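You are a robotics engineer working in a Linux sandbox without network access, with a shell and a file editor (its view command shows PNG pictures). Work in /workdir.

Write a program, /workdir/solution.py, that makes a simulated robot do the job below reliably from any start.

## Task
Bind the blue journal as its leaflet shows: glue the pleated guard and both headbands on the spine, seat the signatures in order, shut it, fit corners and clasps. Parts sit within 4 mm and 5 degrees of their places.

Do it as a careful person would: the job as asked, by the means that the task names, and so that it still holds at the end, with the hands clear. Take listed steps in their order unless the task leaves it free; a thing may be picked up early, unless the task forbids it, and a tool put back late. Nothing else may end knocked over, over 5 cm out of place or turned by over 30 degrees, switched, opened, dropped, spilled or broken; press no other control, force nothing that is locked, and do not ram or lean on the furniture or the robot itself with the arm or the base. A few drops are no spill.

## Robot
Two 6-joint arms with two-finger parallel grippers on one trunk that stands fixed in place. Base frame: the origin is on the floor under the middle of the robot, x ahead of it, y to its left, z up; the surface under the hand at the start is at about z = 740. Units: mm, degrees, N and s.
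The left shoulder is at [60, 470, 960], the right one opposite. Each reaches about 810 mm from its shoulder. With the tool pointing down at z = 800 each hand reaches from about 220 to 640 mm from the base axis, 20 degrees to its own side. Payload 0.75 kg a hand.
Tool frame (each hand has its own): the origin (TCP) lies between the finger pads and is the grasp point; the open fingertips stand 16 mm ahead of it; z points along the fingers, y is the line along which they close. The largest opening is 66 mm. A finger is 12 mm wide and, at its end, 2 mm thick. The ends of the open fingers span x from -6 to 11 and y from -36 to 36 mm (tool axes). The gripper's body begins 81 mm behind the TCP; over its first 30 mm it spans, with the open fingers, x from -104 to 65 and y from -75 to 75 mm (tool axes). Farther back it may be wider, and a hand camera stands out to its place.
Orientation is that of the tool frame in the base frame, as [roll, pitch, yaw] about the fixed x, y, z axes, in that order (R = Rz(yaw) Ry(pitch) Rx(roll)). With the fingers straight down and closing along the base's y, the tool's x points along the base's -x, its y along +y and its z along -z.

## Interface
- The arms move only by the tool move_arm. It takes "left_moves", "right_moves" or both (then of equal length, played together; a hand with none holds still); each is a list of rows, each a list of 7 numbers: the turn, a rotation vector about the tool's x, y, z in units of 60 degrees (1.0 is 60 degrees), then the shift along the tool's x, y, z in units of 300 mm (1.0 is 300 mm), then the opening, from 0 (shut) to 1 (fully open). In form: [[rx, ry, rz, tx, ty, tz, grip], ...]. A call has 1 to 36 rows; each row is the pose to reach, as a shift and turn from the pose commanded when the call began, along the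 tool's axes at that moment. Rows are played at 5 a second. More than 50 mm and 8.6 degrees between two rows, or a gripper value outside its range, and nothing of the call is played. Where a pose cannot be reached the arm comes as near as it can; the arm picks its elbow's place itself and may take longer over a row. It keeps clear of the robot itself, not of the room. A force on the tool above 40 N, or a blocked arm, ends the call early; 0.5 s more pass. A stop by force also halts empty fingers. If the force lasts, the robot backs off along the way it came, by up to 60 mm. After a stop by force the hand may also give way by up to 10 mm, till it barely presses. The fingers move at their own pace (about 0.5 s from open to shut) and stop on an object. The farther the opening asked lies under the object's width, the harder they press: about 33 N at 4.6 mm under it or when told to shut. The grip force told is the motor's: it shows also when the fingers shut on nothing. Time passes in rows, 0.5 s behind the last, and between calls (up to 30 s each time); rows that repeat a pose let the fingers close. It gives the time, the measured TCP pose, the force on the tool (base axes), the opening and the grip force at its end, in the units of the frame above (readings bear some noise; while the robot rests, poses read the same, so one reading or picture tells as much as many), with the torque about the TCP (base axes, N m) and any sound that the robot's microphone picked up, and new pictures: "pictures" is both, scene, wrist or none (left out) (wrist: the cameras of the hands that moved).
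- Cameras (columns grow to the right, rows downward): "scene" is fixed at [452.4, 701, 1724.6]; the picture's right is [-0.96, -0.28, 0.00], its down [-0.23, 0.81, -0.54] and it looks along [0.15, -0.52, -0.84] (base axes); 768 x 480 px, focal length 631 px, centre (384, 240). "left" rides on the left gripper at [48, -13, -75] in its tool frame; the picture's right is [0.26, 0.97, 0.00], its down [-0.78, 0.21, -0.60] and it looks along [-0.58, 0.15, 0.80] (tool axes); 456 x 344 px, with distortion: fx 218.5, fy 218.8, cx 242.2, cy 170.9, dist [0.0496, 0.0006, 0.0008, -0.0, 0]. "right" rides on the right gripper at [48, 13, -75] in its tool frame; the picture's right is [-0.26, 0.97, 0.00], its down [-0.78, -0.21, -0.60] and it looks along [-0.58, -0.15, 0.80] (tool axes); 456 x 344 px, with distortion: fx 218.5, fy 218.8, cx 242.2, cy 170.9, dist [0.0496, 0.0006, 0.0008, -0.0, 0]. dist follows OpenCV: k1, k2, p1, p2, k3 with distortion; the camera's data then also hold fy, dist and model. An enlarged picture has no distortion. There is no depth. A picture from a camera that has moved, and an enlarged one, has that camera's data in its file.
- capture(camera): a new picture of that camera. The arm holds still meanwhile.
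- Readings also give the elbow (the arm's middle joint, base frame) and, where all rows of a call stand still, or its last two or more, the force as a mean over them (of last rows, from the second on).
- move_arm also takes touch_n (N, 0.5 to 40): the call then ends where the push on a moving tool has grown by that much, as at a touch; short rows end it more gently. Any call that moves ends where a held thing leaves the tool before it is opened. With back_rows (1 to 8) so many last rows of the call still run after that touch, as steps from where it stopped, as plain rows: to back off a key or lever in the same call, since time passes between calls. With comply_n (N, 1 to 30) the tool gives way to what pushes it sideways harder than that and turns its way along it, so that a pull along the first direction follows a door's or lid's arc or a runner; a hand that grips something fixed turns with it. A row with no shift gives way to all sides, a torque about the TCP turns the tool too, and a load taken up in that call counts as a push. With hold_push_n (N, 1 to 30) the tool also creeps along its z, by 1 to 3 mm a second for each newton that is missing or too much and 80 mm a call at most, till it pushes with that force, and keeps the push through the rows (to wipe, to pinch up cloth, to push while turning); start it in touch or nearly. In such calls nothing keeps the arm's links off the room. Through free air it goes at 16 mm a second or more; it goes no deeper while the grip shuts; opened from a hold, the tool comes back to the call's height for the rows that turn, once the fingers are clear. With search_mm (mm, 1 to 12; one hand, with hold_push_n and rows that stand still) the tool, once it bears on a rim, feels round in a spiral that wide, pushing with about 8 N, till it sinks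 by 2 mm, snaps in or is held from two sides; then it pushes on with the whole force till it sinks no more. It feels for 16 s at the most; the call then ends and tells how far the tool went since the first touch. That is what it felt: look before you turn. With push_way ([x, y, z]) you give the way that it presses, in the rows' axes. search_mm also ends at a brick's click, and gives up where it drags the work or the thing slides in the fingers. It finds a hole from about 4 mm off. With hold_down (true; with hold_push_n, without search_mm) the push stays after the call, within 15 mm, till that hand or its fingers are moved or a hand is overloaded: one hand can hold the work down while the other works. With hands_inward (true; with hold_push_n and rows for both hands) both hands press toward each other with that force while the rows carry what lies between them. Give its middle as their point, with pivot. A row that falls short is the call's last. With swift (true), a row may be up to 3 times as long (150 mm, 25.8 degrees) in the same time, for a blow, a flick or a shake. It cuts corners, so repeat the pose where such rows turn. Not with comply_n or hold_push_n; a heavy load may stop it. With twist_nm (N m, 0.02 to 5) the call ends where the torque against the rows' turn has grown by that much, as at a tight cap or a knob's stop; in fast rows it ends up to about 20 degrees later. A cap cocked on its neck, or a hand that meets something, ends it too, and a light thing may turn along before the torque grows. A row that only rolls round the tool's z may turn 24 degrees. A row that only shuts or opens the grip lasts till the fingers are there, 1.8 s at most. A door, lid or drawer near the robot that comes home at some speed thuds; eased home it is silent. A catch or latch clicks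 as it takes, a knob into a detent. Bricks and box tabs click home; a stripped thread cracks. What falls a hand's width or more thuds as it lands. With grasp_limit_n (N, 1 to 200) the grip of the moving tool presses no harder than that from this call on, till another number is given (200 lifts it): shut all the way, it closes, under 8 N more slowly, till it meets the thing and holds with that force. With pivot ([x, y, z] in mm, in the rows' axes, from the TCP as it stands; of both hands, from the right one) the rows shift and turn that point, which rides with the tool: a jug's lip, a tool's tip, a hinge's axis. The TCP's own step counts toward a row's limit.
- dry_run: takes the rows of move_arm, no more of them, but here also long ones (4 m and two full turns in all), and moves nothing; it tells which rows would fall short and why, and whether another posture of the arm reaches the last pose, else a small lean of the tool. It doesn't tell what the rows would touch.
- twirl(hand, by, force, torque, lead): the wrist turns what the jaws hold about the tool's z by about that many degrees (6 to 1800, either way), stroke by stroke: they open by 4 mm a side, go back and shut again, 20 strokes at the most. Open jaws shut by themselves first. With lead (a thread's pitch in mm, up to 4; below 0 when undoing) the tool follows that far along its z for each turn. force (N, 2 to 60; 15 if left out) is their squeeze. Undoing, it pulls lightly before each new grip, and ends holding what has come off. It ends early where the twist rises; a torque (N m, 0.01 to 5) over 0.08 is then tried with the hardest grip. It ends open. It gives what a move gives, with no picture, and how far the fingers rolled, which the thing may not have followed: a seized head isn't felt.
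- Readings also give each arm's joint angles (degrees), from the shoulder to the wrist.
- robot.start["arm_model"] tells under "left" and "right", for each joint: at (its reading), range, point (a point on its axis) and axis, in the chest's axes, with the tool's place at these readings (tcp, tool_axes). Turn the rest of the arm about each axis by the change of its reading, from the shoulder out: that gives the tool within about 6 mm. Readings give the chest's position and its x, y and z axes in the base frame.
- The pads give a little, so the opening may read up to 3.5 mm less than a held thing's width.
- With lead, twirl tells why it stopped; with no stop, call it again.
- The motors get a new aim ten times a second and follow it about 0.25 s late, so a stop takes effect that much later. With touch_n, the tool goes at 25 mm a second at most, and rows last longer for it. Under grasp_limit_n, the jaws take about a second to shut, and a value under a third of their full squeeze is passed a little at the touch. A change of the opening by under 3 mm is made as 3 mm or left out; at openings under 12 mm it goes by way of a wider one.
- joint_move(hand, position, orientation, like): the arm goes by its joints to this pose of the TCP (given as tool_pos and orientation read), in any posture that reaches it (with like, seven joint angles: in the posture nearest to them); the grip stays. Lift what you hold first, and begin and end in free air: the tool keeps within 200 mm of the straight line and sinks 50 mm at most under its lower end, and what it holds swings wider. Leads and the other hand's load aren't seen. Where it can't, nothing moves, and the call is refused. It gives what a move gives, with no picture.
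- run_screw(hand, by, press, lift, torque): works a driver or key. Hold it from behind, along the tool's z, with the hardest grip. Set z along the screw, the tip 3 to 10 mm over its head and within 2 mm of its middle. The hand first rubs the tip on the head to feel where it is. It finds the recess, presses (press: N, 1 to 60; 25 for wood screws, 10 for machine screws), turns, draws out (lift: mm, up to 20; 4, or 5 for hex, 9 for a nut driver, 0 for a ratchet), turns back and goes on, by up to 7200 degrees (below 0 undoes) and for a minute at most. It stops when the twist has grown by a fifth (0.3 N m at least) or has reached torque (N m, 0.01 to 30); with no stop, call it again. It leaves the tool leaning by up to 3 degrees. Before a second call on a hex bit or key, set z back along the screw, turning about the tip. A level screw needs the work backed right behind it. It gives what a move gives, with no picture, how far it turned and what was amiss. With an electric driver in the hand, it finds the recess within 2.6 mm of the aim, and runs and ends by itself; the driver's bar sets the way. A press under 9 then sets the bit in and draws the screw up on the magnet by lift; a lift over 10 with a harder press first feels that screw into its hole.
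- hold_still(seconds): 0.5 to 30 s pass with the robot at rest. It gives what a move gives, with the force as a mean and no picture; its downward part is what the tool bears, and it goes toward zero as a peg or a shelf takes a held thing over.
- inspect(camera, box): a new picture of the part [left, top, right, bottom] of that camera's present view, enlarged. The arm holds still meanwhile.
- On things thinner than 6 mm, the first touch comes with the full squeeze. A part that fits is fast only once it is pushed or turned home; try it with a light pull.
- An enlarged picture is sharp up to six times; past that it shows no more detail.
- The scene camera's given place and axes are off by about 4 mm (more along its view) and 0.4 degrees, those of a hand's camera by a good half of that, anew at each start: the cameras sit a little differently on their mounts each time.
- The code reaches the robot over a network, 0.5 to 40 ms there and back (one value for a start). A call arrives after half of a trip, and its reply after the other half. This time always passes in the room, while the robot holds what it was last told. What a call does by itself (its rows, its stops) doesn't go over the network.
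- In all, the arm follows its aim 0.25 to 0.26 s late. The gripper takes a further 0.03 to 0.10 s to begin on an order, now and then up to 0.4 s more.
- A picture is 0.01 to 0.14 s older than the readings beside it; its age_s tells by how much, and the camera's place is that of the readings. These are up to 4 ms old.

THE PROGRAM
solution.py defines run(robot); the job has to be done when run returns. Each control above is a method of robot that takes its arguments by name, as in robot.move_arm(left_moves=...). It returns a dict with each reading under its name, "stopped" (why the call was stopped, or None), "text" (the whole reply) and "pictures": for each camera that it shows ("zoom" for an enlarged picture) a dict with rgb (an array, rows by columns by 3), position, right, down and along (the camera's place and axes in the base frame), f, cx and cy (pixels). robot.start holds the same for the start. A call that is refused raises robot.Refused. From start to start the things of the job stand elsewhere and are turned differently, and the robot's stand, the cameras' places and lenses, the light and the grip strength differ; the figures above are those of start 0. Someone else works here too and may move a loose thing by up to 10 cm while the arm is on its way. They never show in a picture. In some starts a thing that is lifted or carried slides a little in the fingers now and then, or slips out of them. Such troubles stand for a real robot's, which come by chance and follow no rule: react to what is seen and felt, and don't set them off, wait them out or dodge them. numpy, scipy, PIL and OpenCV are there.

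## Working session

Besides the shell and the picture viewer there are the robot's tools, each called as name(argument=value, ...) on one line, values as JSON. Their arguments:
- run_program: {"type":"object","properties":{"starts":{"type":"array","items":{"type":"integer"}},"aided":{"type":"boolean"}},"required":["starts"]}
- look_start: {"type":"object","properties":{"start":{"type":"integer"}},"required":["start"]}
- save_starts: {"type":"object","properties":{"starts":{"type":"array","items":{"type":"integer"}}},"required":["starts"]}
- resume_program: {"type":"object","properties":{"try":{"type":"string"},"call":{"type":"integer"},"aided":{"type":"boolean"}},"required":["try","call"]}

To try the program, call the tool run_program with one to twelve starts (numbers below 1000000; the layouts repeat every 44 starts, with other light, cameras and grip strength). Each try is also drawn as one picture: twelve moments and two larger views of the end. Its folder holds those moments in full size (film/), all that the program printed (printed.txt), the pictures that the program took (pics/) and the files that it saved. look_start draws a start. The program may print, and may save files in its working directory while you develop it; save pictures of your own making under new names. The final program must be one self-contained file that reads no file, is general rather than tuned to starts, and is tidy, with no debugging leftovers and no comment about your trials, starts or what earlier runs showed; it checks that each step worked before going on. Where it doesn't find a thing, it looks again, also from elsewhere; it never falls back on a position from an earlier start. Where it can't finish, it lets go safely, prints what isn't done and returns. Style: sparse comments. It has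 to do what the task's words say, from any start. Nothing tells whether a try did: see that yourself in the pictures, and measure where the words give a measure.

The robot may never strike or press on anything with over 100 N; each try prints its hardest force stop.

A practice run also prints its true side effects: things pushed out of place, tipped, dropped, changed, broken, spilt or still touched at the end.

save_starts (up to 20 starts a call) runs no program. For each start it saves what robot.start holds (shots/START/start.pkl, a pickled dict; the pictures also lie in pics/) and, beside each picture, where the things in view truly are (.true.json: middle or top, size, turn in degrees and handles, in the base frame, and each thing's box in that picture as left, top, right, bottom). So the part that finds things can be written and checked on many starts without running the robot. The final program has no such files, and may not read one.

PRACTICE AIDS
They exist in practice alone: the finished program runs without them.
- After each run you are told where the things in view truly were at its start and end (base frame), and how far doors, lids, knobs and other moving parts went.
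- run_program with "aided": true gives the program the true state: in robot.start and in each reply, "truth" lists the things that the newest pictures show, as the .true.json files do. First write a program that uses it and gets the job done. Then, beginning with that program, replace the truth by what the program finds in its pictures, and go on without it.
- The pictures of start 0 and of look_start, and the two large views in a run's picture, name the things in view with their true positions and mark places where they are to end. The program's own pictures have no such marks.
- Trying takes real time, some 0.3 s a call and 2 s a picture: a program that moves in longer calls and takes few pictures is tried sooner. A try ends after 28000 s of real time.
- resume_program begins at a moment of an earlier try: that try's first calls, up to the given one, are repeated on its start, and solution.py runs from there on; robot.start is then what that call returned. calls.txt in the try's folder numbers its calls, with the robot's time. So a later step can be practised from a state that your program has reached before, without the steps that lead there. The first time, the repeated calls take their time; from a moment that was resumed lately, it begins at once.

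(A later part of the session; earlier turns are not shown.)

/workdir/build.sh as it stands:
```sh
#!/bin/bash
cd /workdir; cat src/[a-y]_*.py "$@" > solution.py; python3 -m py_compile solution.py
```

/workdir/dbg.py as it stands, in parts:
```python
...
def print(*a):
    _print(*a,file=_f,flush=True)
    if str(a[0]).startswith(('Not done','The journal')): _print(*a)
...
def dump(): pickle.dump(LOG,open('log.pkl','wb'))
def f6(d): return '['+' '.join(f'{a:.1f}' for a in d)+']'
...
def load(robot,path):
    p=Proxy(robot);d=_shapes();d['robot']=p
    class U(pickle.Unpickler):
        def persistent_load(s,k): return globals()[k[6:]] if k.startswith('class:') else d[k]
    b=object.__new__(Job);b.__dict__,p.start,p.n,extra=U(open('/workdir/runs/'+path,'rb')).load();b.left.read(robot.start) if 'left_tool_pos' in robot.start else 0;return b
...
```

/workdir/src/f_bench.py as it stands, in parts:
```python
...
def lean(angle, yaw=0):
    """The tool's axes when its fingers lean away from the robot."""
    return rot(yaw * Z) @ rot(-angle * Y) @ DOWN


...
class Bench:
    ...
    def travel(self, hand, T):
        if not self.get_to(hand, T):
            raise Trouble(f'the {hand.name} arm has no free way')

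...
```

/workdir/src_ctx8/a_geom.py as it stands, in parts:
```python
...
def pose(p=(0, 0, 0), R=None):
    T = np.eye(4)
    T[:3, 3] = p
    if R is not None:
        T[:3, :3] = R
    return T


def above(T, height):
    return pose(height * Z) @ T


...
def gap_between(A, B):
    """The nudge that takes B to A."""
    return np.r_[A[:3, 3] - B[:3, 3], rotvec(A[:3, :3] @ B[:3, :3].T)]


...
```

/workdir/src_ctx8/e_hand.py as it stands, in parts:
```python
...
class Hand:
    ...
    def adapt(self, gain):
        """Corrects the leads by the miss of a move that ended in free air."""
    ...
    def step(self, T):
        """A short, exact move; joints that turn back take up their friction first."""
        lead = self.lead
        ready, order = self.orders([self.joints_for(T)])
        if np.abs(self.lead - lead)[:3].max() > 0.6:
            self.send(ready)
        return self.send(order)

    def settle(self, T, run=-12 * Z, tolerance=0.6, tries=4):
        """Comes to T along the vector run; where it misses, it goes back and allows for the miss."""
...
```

View /workdir/v/m.png

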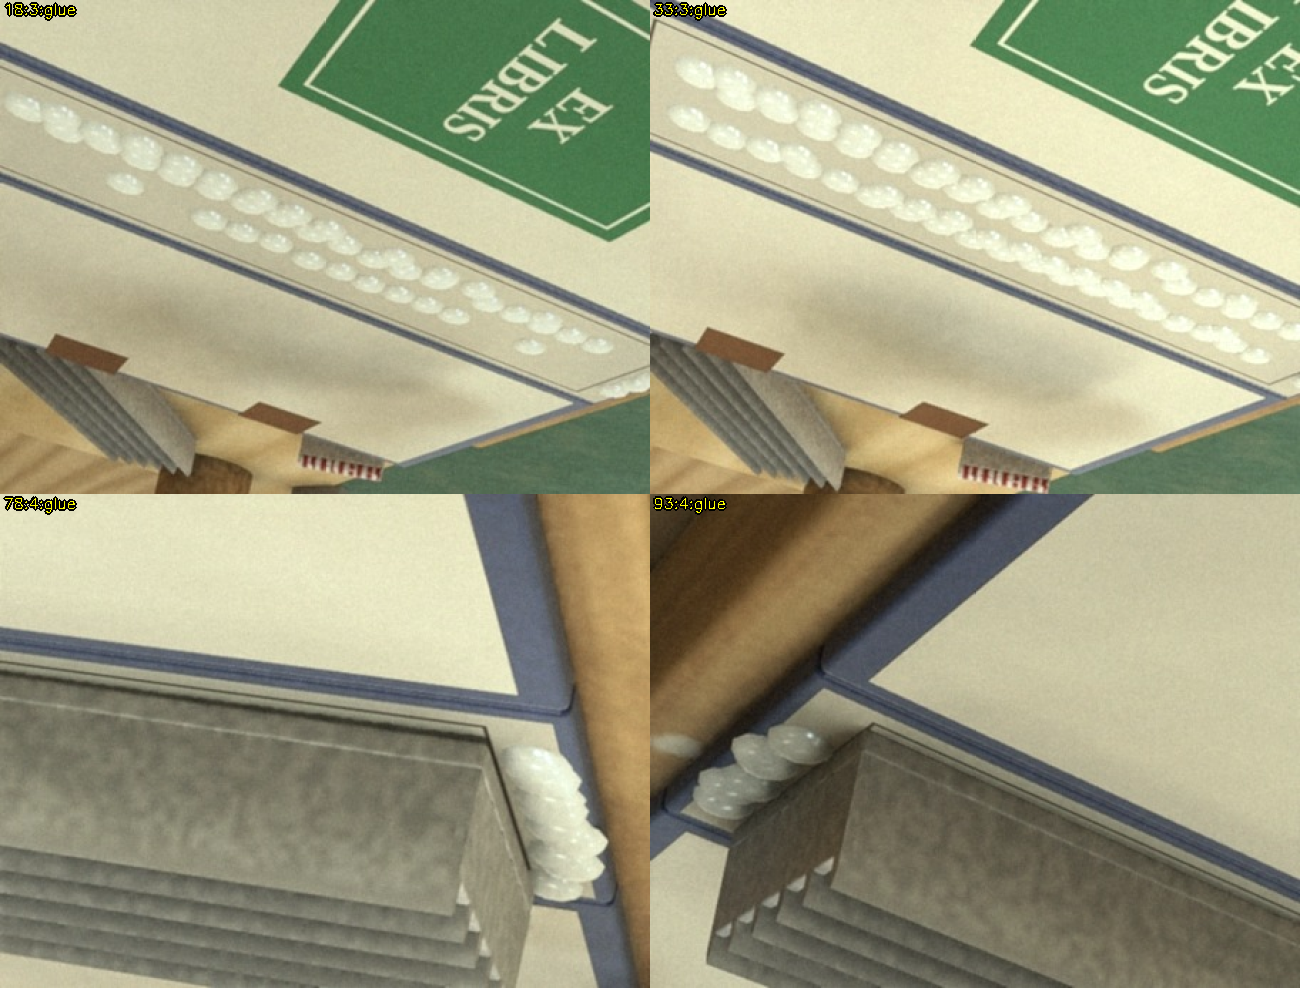

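```bash
cd /workdir && cp x.py x_tug.py && cat > x.py <<'E'
def run(robot):
    b=load(robot,'039_start5/ck_4_330.pkl');h=b.right;rng=np.random.default_rng(0)
    try:
      for x,sl in ((0,5),(82,20),(-82,10)):
        res={}
        for rep in range(6):
            for how in 'ABCD':
                T=b.spine.T@pose([x+rng.uniform(-4,4),rng.uniform(-4,4),28+rng.uniform(-6,6)],lean(sl,20))
                b.travel(h,above(T,30))
                if how=='A':
                    h.settle(above(T,8))
                    for z in (5.5,3,0.5): h.step(above(T,z));m=gap_between(h.tool.T,h.meant);h.adapt(.5)
                elif how=='B':
                    h.settle(above(T,8));m=-h.settle(above(T,.5),tries=1)
                elif how=='C':
                    h.settle(above(T,8),tries=1);h.settle(above(T,4),-6*Z);m=-h.settle(above(T,.5),-6*Z,tries=1)
                else:
                    h.settle(above(T,8));h.step(above(T,.5));m=gap_between(h.tool.T,h.meant)
                res.setdefault(how,[]).append(m[:3])
        for how,m in res.items(): m=np.array(m);print(x,how,'lat',f6(np.hypot(*m.T[:2])),'z',f6(m[:,2]))
    finally: dump()
E
./build.sh dbg.py x.py
```

```text
(no output)
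```

resume_program(try="039_start5", call=330, aided=true)

```text
start 5: the program ran to its end; ended at 1361 s after 881 calls; force stops 0; side effects: none; picture: runs/046_start5/film.png
truly, at the start (base frame, mm): pleated guard middle [294.0, 178.0, 757.0], turned -1.0 degrees; striped headband middle [445.0, -225.0, 756.0], turned 7.0 degrees; striped headband middle [571.0, -193.0, 756.0], turned 67.0 degrees; red tabbed signature middle [442.0, 389.0, 800.0], turned -90.0 degrees; yellow tabbed signature middle [442.0, 313.0, 800.0], turned -90.0 degrees; green tabbed signature middle [442.0, 465.0, 800.0], turned -90.0 degrees; blue tabbed signature middle [442.0, 351.0, 800.0], turned -90.0 degrees; purple tabbed signature middle [442.0, 427.0, 800.0], turned -90.0 degrees; brass corner middle [392.0, -170.0, 776.0], turned -90.0 degrees; brass corner middle [323.0, -170.0, 776.0], turned 90.0 degrees; brass corner middle [392.0, -230.0, 776.0], turned -90.0 degrees; brass corner middle [323.0, -230.0, 776.0], turned 90.0 degrees; brass clasp middle [357.0, -85.0, 760.0], turned -86.0 degrees; brass clasp middle [307.0, -85.0, 760.0], turned -95.0 degrees; case back board middle [452.0, 36.0, 772.0], turned to -0.0 degrees (shut 90.0, open 0.0); blue journal case middle [452.0, 115.0, 772.0], turned -90.0 degrees
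truly, at the end (base frame, mm): pleated guard middle [357.0, -216.0, 757.0], turned -150.0 degrees; striped headband middle [456.0, -197.0, 756.0], turned -150.0 degrees; striped headband middle [485.0, -294.0, 756.0], turned 67.0 degrees; red tabbed signature middle [353.0, 287.0, 800.0], turned -90.0 degrees; yellow tabbed signature middle [354.0, 211.0, 800.0], turned -90.0 degrees; green tabbed signature middle [353.0, 363.0, 800.0], turned -90.0 degrees; blue tabbed signature middle [354.0, 249.0, 800.0], turned -90.0 degrees; purple tabbed signature middle [353.0, 322.0, 800.0], turned -90.0 degrees; brass corner middle [306.0, -272.0, 776.0], turned -90.0 degrees; brass corner middle [237.0, -272.0, 776.0], turned 90.0 degrees; brass corner middle [237.0, -332.0, 776.0], turned 90.0 degrees; brass clasp middle [221.0, -188.0, 760.0], turned -95.0 degrees; binding board middle [345.0, 13.0, 767.0], turned -90.0 degrees; blue journal case middle [365.0, 13.0, 772.0], turned -90.0 degrees; case back board middle [365.0, -66.0, 772.0], turned to -0.0 degrees (shut 90.0, open 0.0); case front board middle [364.0, 92.0, 772.0], turned to -0.0 degrees (shut 90.0, open 0.0)
truly, parts that move: case back board turns from 90 (shut) to 0 (open) degrees: -0 at the start, -0 to -0 on the way, -0 at the end; case front board turns from 90 (shut) to 0 (open) degrees: -0 at the start, -0 to -0 on the way, -0 at the end
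```

```bash
cd /workdir && cat runs/046_start5/log.txt | cut -c1-200 | tail -20
```

```text
0 A lat [0.3 0.9 0.8 1.2 0.4 1.4] z [0.7 0.3 -0.4 0.7 0.2 -0.2]
0 B lat [0.3 0.8 1.2 0.2 0.7 0.5] z [0.4 -0.3 2.4 -0.1 -1.3 -0.1]
0 C lat [1.0 0.9 1.5 0.7 1.1 1.2] z [-0.9 1.1 1.8 -1.9 -0.2 -2.3]
0 D lat [0.8 0.7 2.2 1.5 1.6 0.5] z [-0.6 1.0 -0.4 -0.3 -1.4 -0.1]
82 A lat [1.6 1.0 0.7 0.9 0.8 2.7] z [-2.1 -0.8 -1.0 -0.7 -1.2 -3.6]
82 B lat [1.0 1.8 1.3 0.5 0.5 0.7] z [-2.3 -3.2 2.4 1.6 -0.1 0.9]
82 C lat [1.2 1.1 2.0 0.6 0.4 0.2] z [2.0 1.4 -2.4 -0.2 0.7 -0.5]
82 D lat [0.6 0.8 0.1 0.4 0.9 0.2] z [-0.2 1.0 0.5 1.4 -0.8 1.0]
-82 A lat [0.5 0.6 0.8 1.7 0.5 1.4] z [-0.7 -0.1 -0.0 -0.5 0.3 0.9]
-82 B lat [0.8 0.6 1.1 0.6 0.2 1.3] z [-0.5 0.0 -1.1 0.4 0.1 -1.3]
-82 C lat [1.5 0.5 0.3 0.6 1.0 0.4] z [0.1 -0.7 0.5 0.8 -0.9 0.4]
-82 D lat [0.2 0.5 0.1 1.2 0.9 0.4] z [-0.2 0.1 -0.3 -1.4 0.9 -0.1]
```

```bash
cd /workdir && ls && wc -l src/*.py && cat build.sh
```

```text
__pycache__
base0.py
build.sh
cal.pkl
ck.py
dbg.py
dbg_old.py
dev.py
e.py
e1.py
e2.py
e3.py
e4.py
e5.py
e6.py
e_old.py
ed.py
fing.pkl
fitp.py
fm.pkl
kin.py
lg
lp
ltr
mont.py
o.txt
o1.txt
o_rows.npy
off.py
p1.py
pics
rep.py
runs
shots
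show.py
solution.py
src
src_ctx5
src_ctx6
src_ctx7
src_ctx8
start0
t1.py
t10.py
t11.py
t12.py
t13.py
t14.py
t15.py
t16.py
t17.py
t18.py
t19.py
t2.py
t20.py
t21.py
t22.py
t23.py
t24.py
t25.py
t26.py
t27.py
t28.py
t29.py
t3.py
t30.py
t31.py
t32.py
t4.py
t40.py
t41.py
t42.py
t43.py
t44.py
t45.py
t46.py
t47.py
t48.py
t49.py
t5.py
t50.py
t51.py
t52.py
t53.py
t6.py
t60.py
t61.py
t62.py
t63.py
t7.py
t70.py
t71.py
t72.py
t73.py
t74.py
t8.py
t9.py
v
x.py
x_tug.py
    86 src/a_geom.py
   400 src/b_fit.py
    83 src/c_models.py
    45 src/d_kin.py
   279 src/e_hand.py
   253 src/f_bench.py
   278 src/g_find.py
   307 src/h_grasp.py
   467 src/i_job.py
  2198 total
#!/bin/bash
cd /workdir; cat src/[a-y]_*.py "$@" > solution.py; python3 -m py_compile solution.py
```

```bash
cd /workdir && cat src/i_job.py
```

```text
# ---------------------------------------------------------------- the job

# The lines of glue for each place on the spine, and how far the bottle leans outward there to clear the guard.
BEADS = {'guard': [((-65, 8), (65, 8), 0), ((-65, -8), (65, -8), 0)],
         **{('band', way): [((81 * way, -13), (81 * way, 14), 25 * way)] for way in (1, -1)}}
OPEN_TIME = 250
HALF_TURN = pose(R=rot(180 * Z))
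WORKING_REACH = 560
SHUT = 90.3


def amiss(part, goals):
    """How far a part is from the nearest of its goals, in mm and degrees."""
    return min(((np.linalg.norm(part.middle - apply(T, part.shape.middle)), np.linalg.norm(gap_between(part.T, T)[3:]))
                for T in goals), key=sum)


class Job(Handler):
    def __init__(self, robot):
        super().__init__(robot)
        small = spread((0.7, 0.7, 0.3), 0.7)
        for y, (x, yaw) in product(STANDS, ((-140, 180), (-50, 0))):
            self.add('corner', CORNER, pose([x, y, 14], rot(yaw * Z)), small, spread(0.15, 0.3))
        self.bottle = self.add('glue bottle', BOTTLE, pose([*HOLDER, DECK + 12.3]), spread((0.7, 0.7, 0.3), (1, 1, 0.01)))
        self.signatures = [self.add(f'{colour} signature', SIGNATURES[colour], pose([-10, y, DECK]),
                                    spread((2, 0.6, 0.05), (3, 0.05, 0.4)), spread((0.4, 0.1, 0.02), (0.4, 0.01, 0.1)))
                           for colour, y in zip(ORDER, RACK)]
        self.home, self.upset, self.glued = None, False, {}
        self.fitted, self.flaws = {}, []

    def steps(self):
        steps = [('finding the binding board', self.begin), ('tidying the parts', partial(self.attempt, self.tidy, 3)),
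                 ('laying out guard and headbands', self.lay_out), ('the pleated guard', self.fit_guard)]
        steps += [('a headband', partial(self.fit_band, way)) for way in (1, -1)]
        steps += [(f'the {colour} signature', partial(self.seat, k)) for k, colour in enumerate(ORDER)]
        steps += [(f'shutting the {cover.name}', partial(self.shut, hand, cover)) for hand, cover in zip(self.hands, self.covers)]
        steps += [('squaring the boards', partial(self.square, 0.7))]
        steps += [('a clasp', partial(self.fit_clasp, x)) for x in (32, -32)]
        steps += [('a corner', partial(self.fit_corner, cover, way)) for cover in self.covers for way in (1, -1)]
        return steps + [('the last squaring of the boards', partial(self.square, 0))]

    # -- getting ready

    def begin(self):
        for hand in self.hands:
            hand.find_mount()
        self.find(self.board, self.marks(), 240, (-8, -4, 0, 4, 8))
        self.park()
        self.find_board(8, (0,))
        self.table.T = self.board.T
        self.read_rack(self.signatures)

    def tidy(self):
        """Parts that would be pushed aside or be hard to get at once the binding board is moved go to free places on it.

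        Those behind it can wait."""
        self.put_away()
        self.survey()
        for part in self.things():
            if part in self.parts and part.shape in LOOSE and part.parent is self.board:
                x = apply(part.local, part.shape.middle)[0]
                if not self.settled(part) or (x < -100 and self.cramped(part)):
                    self.rearrange(part, 12 if x > 100 else np.inf)

    def cramped(self, part):
        now, self.board.T = self.board.T, self.berth(self.right)
        plan = self.plan(self.right, part, [part.T])
        self.board.T = now
        return plan.awkwardness > 5

    def berth(self, hand):
        """A place for the binding board where the hand reaches the spine well."""
        if np.linalg.norm((self.board.p - shoulder(hand.side))[:2]) < WORKING_REACH + 22:
            return self.board.T
        x = max(self.table.p[0] - 115, 365)
        y = shoulder(1)[1] - np.sqrt(WORKING_REACH ** 2 - min(x - shoulder(1)[0], 480) ** 2)
        return pose([x, hand.side * y * (y > 20), LEVEL])

    def station(self, hand):
        if not np.allclose(self.berth(hand), self.board.T):
            self.put_away()
            self.home = self.board.T if self.home is None else self.home
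            self.drag(self.berth(hand))

    def spare(self, shape):
        """The parts of that kind that are not fitted yet; one that sits badly comes before the others."""
        parts = [part for part in self.of(shape) if part not in self.fitted.values()]
        return [part for part in parts if part.parent is self.spine] or parts

    def ready(self, shape, goals, count=1):
        """Plans, best first, to bring that many spare parts to one of the goals; awkward parts are laid down afresh."""
        for limit in (6, 9, np.inf, np.inf):
            self.need({shape} & set(LOOSE))
            plans = sorted(((self.plan(self.right, part, goals, yielding=self.covers * (shape is CLASP)), part) for part in self.spare(shape)),
                           key=lambda option: option[0].cost)[:count]
            awkward = [part for plan, part in plans if plan.awkwardness >= limit or (shape in LOOSE and part.R[2, 2] < 0.999)]
            if plans and not awkward:
                return plans
            if shape in LOOSE and not any(self.rearrange(part) for part in awkward) and limit > 6:
                self.doubt(awkward[0])
        if shape in LOOSE:
            self.slide_back()
            self.tidy()
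        raise Trouble('there is no way to take the part')

    def band_goals(self, way, out=0):
        x = way * (81.5 + out) + 0.7 * sum(guard.local[0, 3] for guard in self.of(GUARD) if guard.parent is self.spine)
        return [self.spine.T @ pose(x * X) @ turn for turn in (np.eye(4), HALF_TURN)]

    def guard_goals(self):
        return [self.spine.T, self.spine.T @ HALF_TURN]

    def lay_out(self):
        """Makes sure that guard and headbands can go straight on once the glue is laid."""
        self.station(self.right)
        self.put_away()
        self.need(LOOSE)
        self.ready(GUARD, self.guard_goals())
        dummy = Body('guard', GUARD, parent=self.spine)
        self.obstacles.append(dummy)
        try:
            self.ready(BAND, self.band_goals(1, 0.5))
            self.ready(BAND, self.band_goals(-1, 0.5), 2)
        finally:
            self.obstacles.remove(dummy)

    # -- the steps

    def put_away(self, but=None):
        """Puts back what the hands hold, unless it is of that kind."""
        for hand in self.hands:
            part = hand.held
            if part and part.shape is not but:
                self.set_down(hand, self.place_for(hand) if part.shape in LOOSE else part.origin, 40 if part is self.bottle else 24)

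    def fetch(self, shape, goals):
        """Gets a part of that kind into the right hand; gives the index of the goal that suits the grip."""
        hand = self.right
        self.station(hand)
        self.put_away(but=shape)
        if hand.held:
            poses = [goal @ inv(hand.held.local) for goal in goals()]
            for k in np.argsort([strain(hand, T) for T in poses]):
                if strain(hand, poses[k]) < 40 and self.room(hand, poses[k], but=[hand.held] + self.covers, most=1) > -1:
                    return k
            self.put_away()
        plan, part = self.ready(shape, goals())[0]
        self.take(hand, part, plan.grip, *((15, 50) if shape is BOTTLE else ()))
        return plan.goal

    def glue_age(self, place):
        return self.right.reply['clock'] - min(self.glued.get(bead, -np.inf) for bead in BEADS[place])

    def glue(self, places):
        for bead in (bead for place in places for bead in BEADS[place]):
            if self.right.reply['clock'] - self.glued.get(bead, -np.inf) > 70:
                for height in (1.5, 0.7, 0):
                    self.lay_bead(bead, height)
                    laid = self.right.reply['clock']
                    if self.shows_glue(bead):
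                        break
                else:
                    self.flaws.append('the glue does not show everywhere')
                self.glued[bead] = laid
        self.put_away()

    def lay_bead(self, bead, height):
        hand, (A, B) = self.right, (np.r_[end, height] for end in bead[:2])
        turns, run = [rot(bead[2] * Y) @ rot(yaw * Z) for yaw in range(0, 360, 15)], 5 * unit(B - A)
        R = turns[self.fetch(BOTTLE, lambda: [self.spine.T @ pose(B, R) for R in turns])]
        self.bring(hand, lambda: self.spine.T @ pose(A - run, R), 5, self.of(GUARD) * bool(bead[2]), 1.5 * run - 7 * Z)
        at = lambda p: self.spine.T @ pose(p, R) @ inv(self.bottle.local)
        for p in (A - run / 2 + 2.5 * Z, A):
            hand.step(at(p))
            hand.adapt(0.4)
        for p in np.linspace(A, B, int(np.linalg.norm(B - A) / 17) + 2)[1:]:
            hand.line(at(p), 3)
            self.note('down', None, miss=np.r_[p[0] + p[1], hand.tool.p - hand.meant[:3, 3]])
            hand.adapt(0.4)
        hand.shift(25 * Z, 8)
        self.travel(hand, self.hover(hand, at(B - 45 * Y), 35))

    def shows_glue(self, bead):
        """Whether the picture ripples along the bead, as it doesn't on bare paper."""
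        def ripples(A, B, pieces):
            lines = np.linspace(A, B, int(2 * np.linalg.norm(B - A))) + np.outer([-2, 0, 2], np.cross(Z, unit(B - A)))[:, None]
            blue = np.log(view.sample(view.project(apply(self.spine.T, lines))[0])[..., 2] + 14)
            return sorted(piece.mean(1).max() for piece in np.array_split(np.abs(blue - cv2.blur(blue, (15, 1))), pieces, 1))

        A, B = (np.r_[end, 1] for end in bead[:2])
        bare = np.array([(A + B) / 2 * [0.7, 0, 0] + [x, 37, 0] for x in (-20, 20)])
        eyes = self.watch(self.right, apply(self.spine.T, (A + B) / 2), self.right.meant, 70 + 1.3 * max(bead[2], 0))
        spots = [apply(self.spine.T, np.vstack([A, B, bare])), self.bottle.corners]
        view, pieces = self.see(eyes[::-1], self.bottle, [self.spine], spots).views[1], 2 if bead[2] else 5
        self.note('glue', view, bead=1000 * np.array(ripples(A, B, pieces)), bare=1000 * np.array(ripples(*bare, 3)))
        return ripples(A, B, pieces)[(pieces - 1) // 2] > 2 * ripples(*bare, 3)[1] + 0.003

    def fit(self, place, shape, goals, up, also=()):
        """Fits a part of that kind at one of the goals, which are one and the same place turned about."""
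        hand = self.right
        glued = place in BEADS
        if place not in self.fitted:
            if glued and self.glue_age(place) > OPEN_TIME - 75:
                self.glue([other for other in BEADS if other not in self.fitted and (other == 'guard') == (place == 'guard')])
            k = self.fetch(shape, goals)
            part = hand.held
            for astray in (1.3, 1.6, 2, np.inf) if glued else (np.inf,) * 3:
                self.bring(hand, lambda: goals()[k], up, also)
                if glued and self.glue_age(place) > OPEN_TIME:
                    raise Trouble('the glue has stood too long')
                T = goals()[k] @ inv(part.local)
                self.note('age', None, age=self.glue_age(place) if glued else 0)
                if self.lower(hand, T, 3 if glued else 1, astray):
                    break
                hand.line(above(T, up + 6), 5)
            else:
                raise Trouble(f'the {part.name} did not go on')
            self.fitted[place] = part
            self.release(hand, self.spine)
            part.cov, part.play = spread((1, 1, 0.5), (0.3, 0.3, 1)), spread((0.2, 0.2, 0.05), (0.03, 0.03, 0.2))
            part.stray = spread(4, 10)
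        part = self.fitted[place]
        eyes = self.watch(hand, apply(goals()[0], shape.middle), hand.meant)
        fit = self.look(eyes, [part, self.spine, *also], [part.corners])
        mm, degrees = amiss(part, goals())
        self.note('fitted', None, part=part, share=fit.share(part), mm=mm, degrees=degrees)
        if mm > 3.5 or degrees > 4.5 or fit.share(part) < 0.3:
            if glued and mm < 6 and degrees < 30 and fit.share(part) >= 0.3:
                self.flaws.append(f'the {part.name} is not quite in its place')
            else:
                del self.fitted[place]
                if fit.share(part) < 0.3:
                    part.attach(self.board)
                    self.doubt(part)
                raise Trouble(f'the {part.name} does not sit right')

    def fit_guard(self):
        self.fit('guard', GUARD, self.guard_goals, 8)
        guard = self.fitted['guard']
        if abs(heading(guard.local)) > 90:
            guard.local = guard.local @ HALF_TURN
        guard.play, guard.stray = spread(0.03, 0.03), spread(1, 1)

    def fit_band(self, way):
        hand = self.right

        def goals():
            """As far in as the fingers clear the guard."""
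            for out in (0.5, 1, 1.5, 2) if hand.held else ():
                T = max((T @ inv(hand.held.local) for T in self.band_goals(way, out)), key=hand.ease)
                if out == 2 or self.room(hand, T, but=[hand.held], most=1) > 0.3:
                    return self.band_goals(way, out)
            return self.band_goals(way, 0.5)

        self.fit(('band', way), BAND, goals, 21, self.of(GUARD))

    def fit_clasp(self, x):
        def goals():
            middle = np.mean([apply(cover.T, [0, 112.3, -2]) for cover in self.covers], 0)
            return [pose(middle, self.spine.R) @ pose(x * X) @ turn for turn in (np.eye(4), HALF_TURN)]

        self.fit(('clasp', x), CLASP, goals, 24, self.covers)

    def fit_corner(self, cover, way):
        turn = rot(-90 * X) @ rot(90 * (1 - way) * Z)
        self.fit((cover, way), CORNER, lambda: [cover.T @ pose([85 * way, 112, -2], turn)], 28, self.covers)

    def seat(self, k):
        """One end goes into the pleat first and slides up to the guard's end wall; then the other end fits, too."""
        hand, signature, guard = self.left, self.signatures[k], self.fitted['guard']
        way = 1 if self.spine.local[0, 3] < 0 else -1
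        slot = lambda x, z, tilt: guard.T @ pose([way * (73 + x), PITCH * (2 - k), z], rot(way * tilt * Y)) @ pose(-way * 73 * X)
        self.station(hand)
        if signature not in self.fitted:
            if hand.held is not signature:
                plan = self.plan(hand, signature, [slot(0, 6, 2)], lift=45)
                if plan.grip is None:
                    raise Trouble(f'there is no way to take the {signature.name}')
                self.take(hand, signature, plan.grip)
            for last in (False, False, True):
                self.bring(hand, lambda: slot(-3.5, 9.5, 3.5), 14, [guard] * (k == 0), np.array([0, 5.0, -6]))
                for waypoint in ((-3.5, 9.5, 3.5), (1, 9.5, 3.5), (1, 8, 0), (0.5, 5, 0)):
                    hand.step(slot(*waypoint) @ inv(signature.local))
                    blocked = hand.tool.p[2] - hand.meant[2, 3] > 4
                    if blocked:
                        break
                self.note('seat', None, part=signature, miss=gap_between(signature.T, slot(0, 4.3, 0)))
                if not blocked:
                    break
                hand.shift(25 * Z, 6)
                if last:
                    raise Trouble(f'the {signature.name} does not go in')
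            self.fitted[signature] = signature
            self.release(hand, guard)
            signature.cov = spread(1, (3, 1, 1))
        eyes = self.watch(hand, signature.middle, hand.meant)
        fit = self.look(eyes, [signature, self.spine], [signature.corners])
        signature.cov = spread(1.2, (2, 0.5, 0.5))
        mm, degrees = amiss(signature, [slot(0, 4.3, 0)])
        self.note('seated', None, part=signature, share=fit.share(signature), mm=mm, degrees=degrees, d=gap_between(signature.T, slot(0, 4.3, 0)))
        if mm > 4 or degrees > 5 or fit.share(signature) < 0.3:
            del self.fitted[signature]
            raise Trouble(f'the {signature.name} does not sit right')

    def hinge(self, cover):
        return pose(R=rot(180 * self.covers.index(cover) * Z)) @ pose(23 * Y)

    def angle(self, cover):
        return rotvec((inv(self.hinge(cover)) @ cover.local)[:3, :3])[0]

    def shut(self, hand, cover):
        """The lower finger of the open hand goes under the board's edge as a ramp and lifts it round."""
        def at(angle, manner, back=0, under=0):
            x, yaw, slope, roll = manner
            R = rot(yaw * hand.side * Z) @ rot(slope * X) @ np.c_[-X, -Z, -Y] @ rot(roll * Z)
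            tip = np.array([PINCH[0], -33 * np.sign(R[2, 1]), 16])
            p = rot(angle * X) @ [x * hand.side, 112 if angle < slope else 94, -4] + 18 * R[:, 2] * (angle < slope)
            return self.spine.T @ self.hinge(cover) @ pose(p - R @ tip - back * R[:, 2] - under * Z, R)

        def cost(manner):
            ease = min(hand.ease(at(angle, manner)) for angle in (0, 30, 60, 90))
            room = min(self.room(hand, at(first, manner, back, 3), 66) for back in (0, 15, 30))
            return 80 / max(ease, 0.01) + 3 / max(room, 0.01) + abs(manner[0]) / 30 + manner[1] / 20

        self.station(hand)
        first = min(max(self.angle(cover), 0), 80)
        manner = min(product((0, -20, -50, 20), (0, 15), (35, 40, 45), (0, 180)), key=cost)
        self.note('shut', None, manner=manner, cost=cost(manner))
        if self.apart(hand, at(90, manner)) < APART:
            self.travel(hand.mate, self.parking(hand.mate, [0]))
        hand.jaws(66)
        self.travel(hand, above(at(first, manner, 35, 3), 30))
        if self.measure_angle(hand, cover) < first - 5 or first + 5 < self.angle(cover) < 80:
            raise Trouble(f'the {cover.name} has swung')
        hand.settle(at(first, manner, 30, 3), tries=2)
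        hand.line(at(first, manner, 0, 3), 5)
        out = self.spine.R[:, 1] * hand.side
        for angles in np.array_split(np.linspace(first, 90, int((90 - first) / 2.5) + 2), 3):
            hand.follow([hand.joints_for(at(angle, manner)) for angle in angles])
        hand.step(at(SHUT + 0.3, manner))
        hand.shift(25 * out, 4)
        hand.shift(30 * Z)
        cover.local = self.hinge(cover) @ pose(R=rot(89 * X))
        cover.cov = 4 * cover.play
        if self.measure_angle(hand, cover) < 86:
            raise Trouble(f'the {cover.name} is not upright')

    def square(self, tolerance):
        """Boards that lean by more than that are pressed upright between the fingers."""
        self.station(self.right)
        for limit in (tolerance, 1.2, 2):
            for hand, cover, angle in zip(self.hands, self.covers, self.sight_boards()):
                if angle < 87.8 and ('clasp', 32) not in self.fitted:
                    self.shut(hand, cover)
            if all(abs(self.angle(cover) - SHUT) < limit for cover in self.covers):
                return
            self.press_boards(self.right)
        raise Trouble('the boards do not stay upright')

    def sight_boards(self):
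        """Their angles, seen from the end of the journal."""
        T = self.viewpoint(self.right, apply(self.spine.T, [-85, 0, 50]), 190, 45, 0)
        if T is None:
            raise Trouble('the end of the journal cannot be seen')
        self.travel(self.right, T)
        for body in [self.spine] + self.covers:
            body.cov = body.cov + 3 * body.play
        self.look([self.right], [self.spine] + self.covers, [apply(self.spine.T, box((-85, -60), 35, (-6, 116)))])
        self.note('square', None, angles=[self.angle(cover) for cover in self.covers])
        return [self.angle(cover) for cover in self.covers]

    def press_boards(self, hand):
        grip = self.plan(hand, self.spine, [self.spine.T], [Hold((0, 0, 107), Y, 54, 0)], yielding=self.covers).grip
        if grip is None:
            raise Trouble('there is no way to take the boards')
        at = lambda up: over(self.spine.T @ grip.pose, up)
        hand.jaws(66)
        eyes = self.watch(hand, at(0)[:3, 3], at(0))
        self.travel(hand, self.hover(hand, at(0), 30))
        hand.settle(at(16), (at(0) - at(12))[:3, 3], tries=1)
        self.look(eyes, [self.spine] + self.covers, [at(0)[:3, 3] + box(45, 45, 25)])
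        hand.settle(at(16), (at(0) - at(12))[:3, 3])
        for up in (12, 8, 4, 0):
            hand.step(at(up))
        hand.jaws(52.6)
        self.note('pressed', None, miss=gap_between(hand.tool.T, at(0)), gap=hand.gap)
        hand.jaws(66)
        hand.line(self.hover(hand, at(0), 35), 6)
        for cover in self.covers:
            cover.local = self.hinge(cover) @ pose(R=rot(SHUT * X))

    def measure_angle(self, hand, cover):
        fit = self.look([hand], [cover, self.spine], [cover.corners])
        options = [(fit.share(cover), cover.local)]
        for angle in range(0, 96, 4) if fit.share(cover) < 0.45 else ():
            cover.local = self.hinge(cover) @ pose(R=rot(angle * X))
            prior = cover.T, 9 * turned(cover.play, self.spine.R)
            options.append((refine(fit.views, [cover], self.everything(), {cover: prior}).share() - 0.1, cover.local))
        cover.local = max(options, key=lambda option: option[0])[1]
        self.note('cover', None, share=fit.share(cover), angle=self.angle(cover))
        return self.angle(cover)

    # -- when things go wrong, and at the end

    def withdraw(self, hand):
        """Up and away from the bench, wherever things may now be."""
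        if hand.dropped:
            part, hand.held = hand.held, None
            part.attach(self.board)
            part.local, part.cov, part.play = part.origin, spread(2, 3), spread(0.3, 0.4)
            self.doubt(part)
        if not hand.held and hand.grip == 0:
            hand.relax()
            hand.jaws(hand.gap + 7)
        hand.step(hand.tool.T)
        if self.bottom(hand, hand.tool.T) < self.top() + 20:
            hand.line(self.hover(hand, hand.meant, 45), 8)
            hand.line(self.raised(hand, hand.meant, self.top() + 25), 18)

    def recover(self):
        for hand in self.hands:
            self.withdraw(hand)
        self.park()
        before, lay, case = self.board.T, self.spine.local, [b for b in self.things() if b.rides(self.spine)]
        self.find_board(130, range(-21, 22, 3), case)
        if np.abs(gap_between(self.board.T, before)).max() > 5:
            self.unsettle()
        self.find(self.spine, case, 110, range(-30, 31, 5))
        if np.abs(gap_between(self.spine.local, lay)).max() < 3:
            self.spine.local = lay
        self.spine.cov = self.spine.cov + self.spine.play
        self.upset = False

    def attempt(self, step, tries=5):
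        for _ in range(tries):
            try:
                if self.upset:
                    self.recover()
                step()
                return True
            except (Trouble, self.robot.Refused, np.linalg.LinAlgError) as trouble:
                print(f'Trouble: {trouble}')
                self.upset = True
        return False

    def slide_back(self):
        self.put_away()
        if self.home is not None and np.abs(gap_between(self.home, self.board.T)).max() > 15:
            self.drag(self.home)

    def work(self):
        steps, undone = self.steps(), []
        for k, (_, step) in enumerate(steps):
            if not self.attempt(step):
                undone = [name for name, _ in steps[k:]]
                break
        if not self.attempt(self.slide_back, 3):
            undone.append('putting things back')
        self.attempt(self.park, 2)
        undone += self.flaws
        print('Not done: ' + '; '.join(undone) if undone else 'The journal is bound.')


def run(robot):
    Job(robot).work()
```

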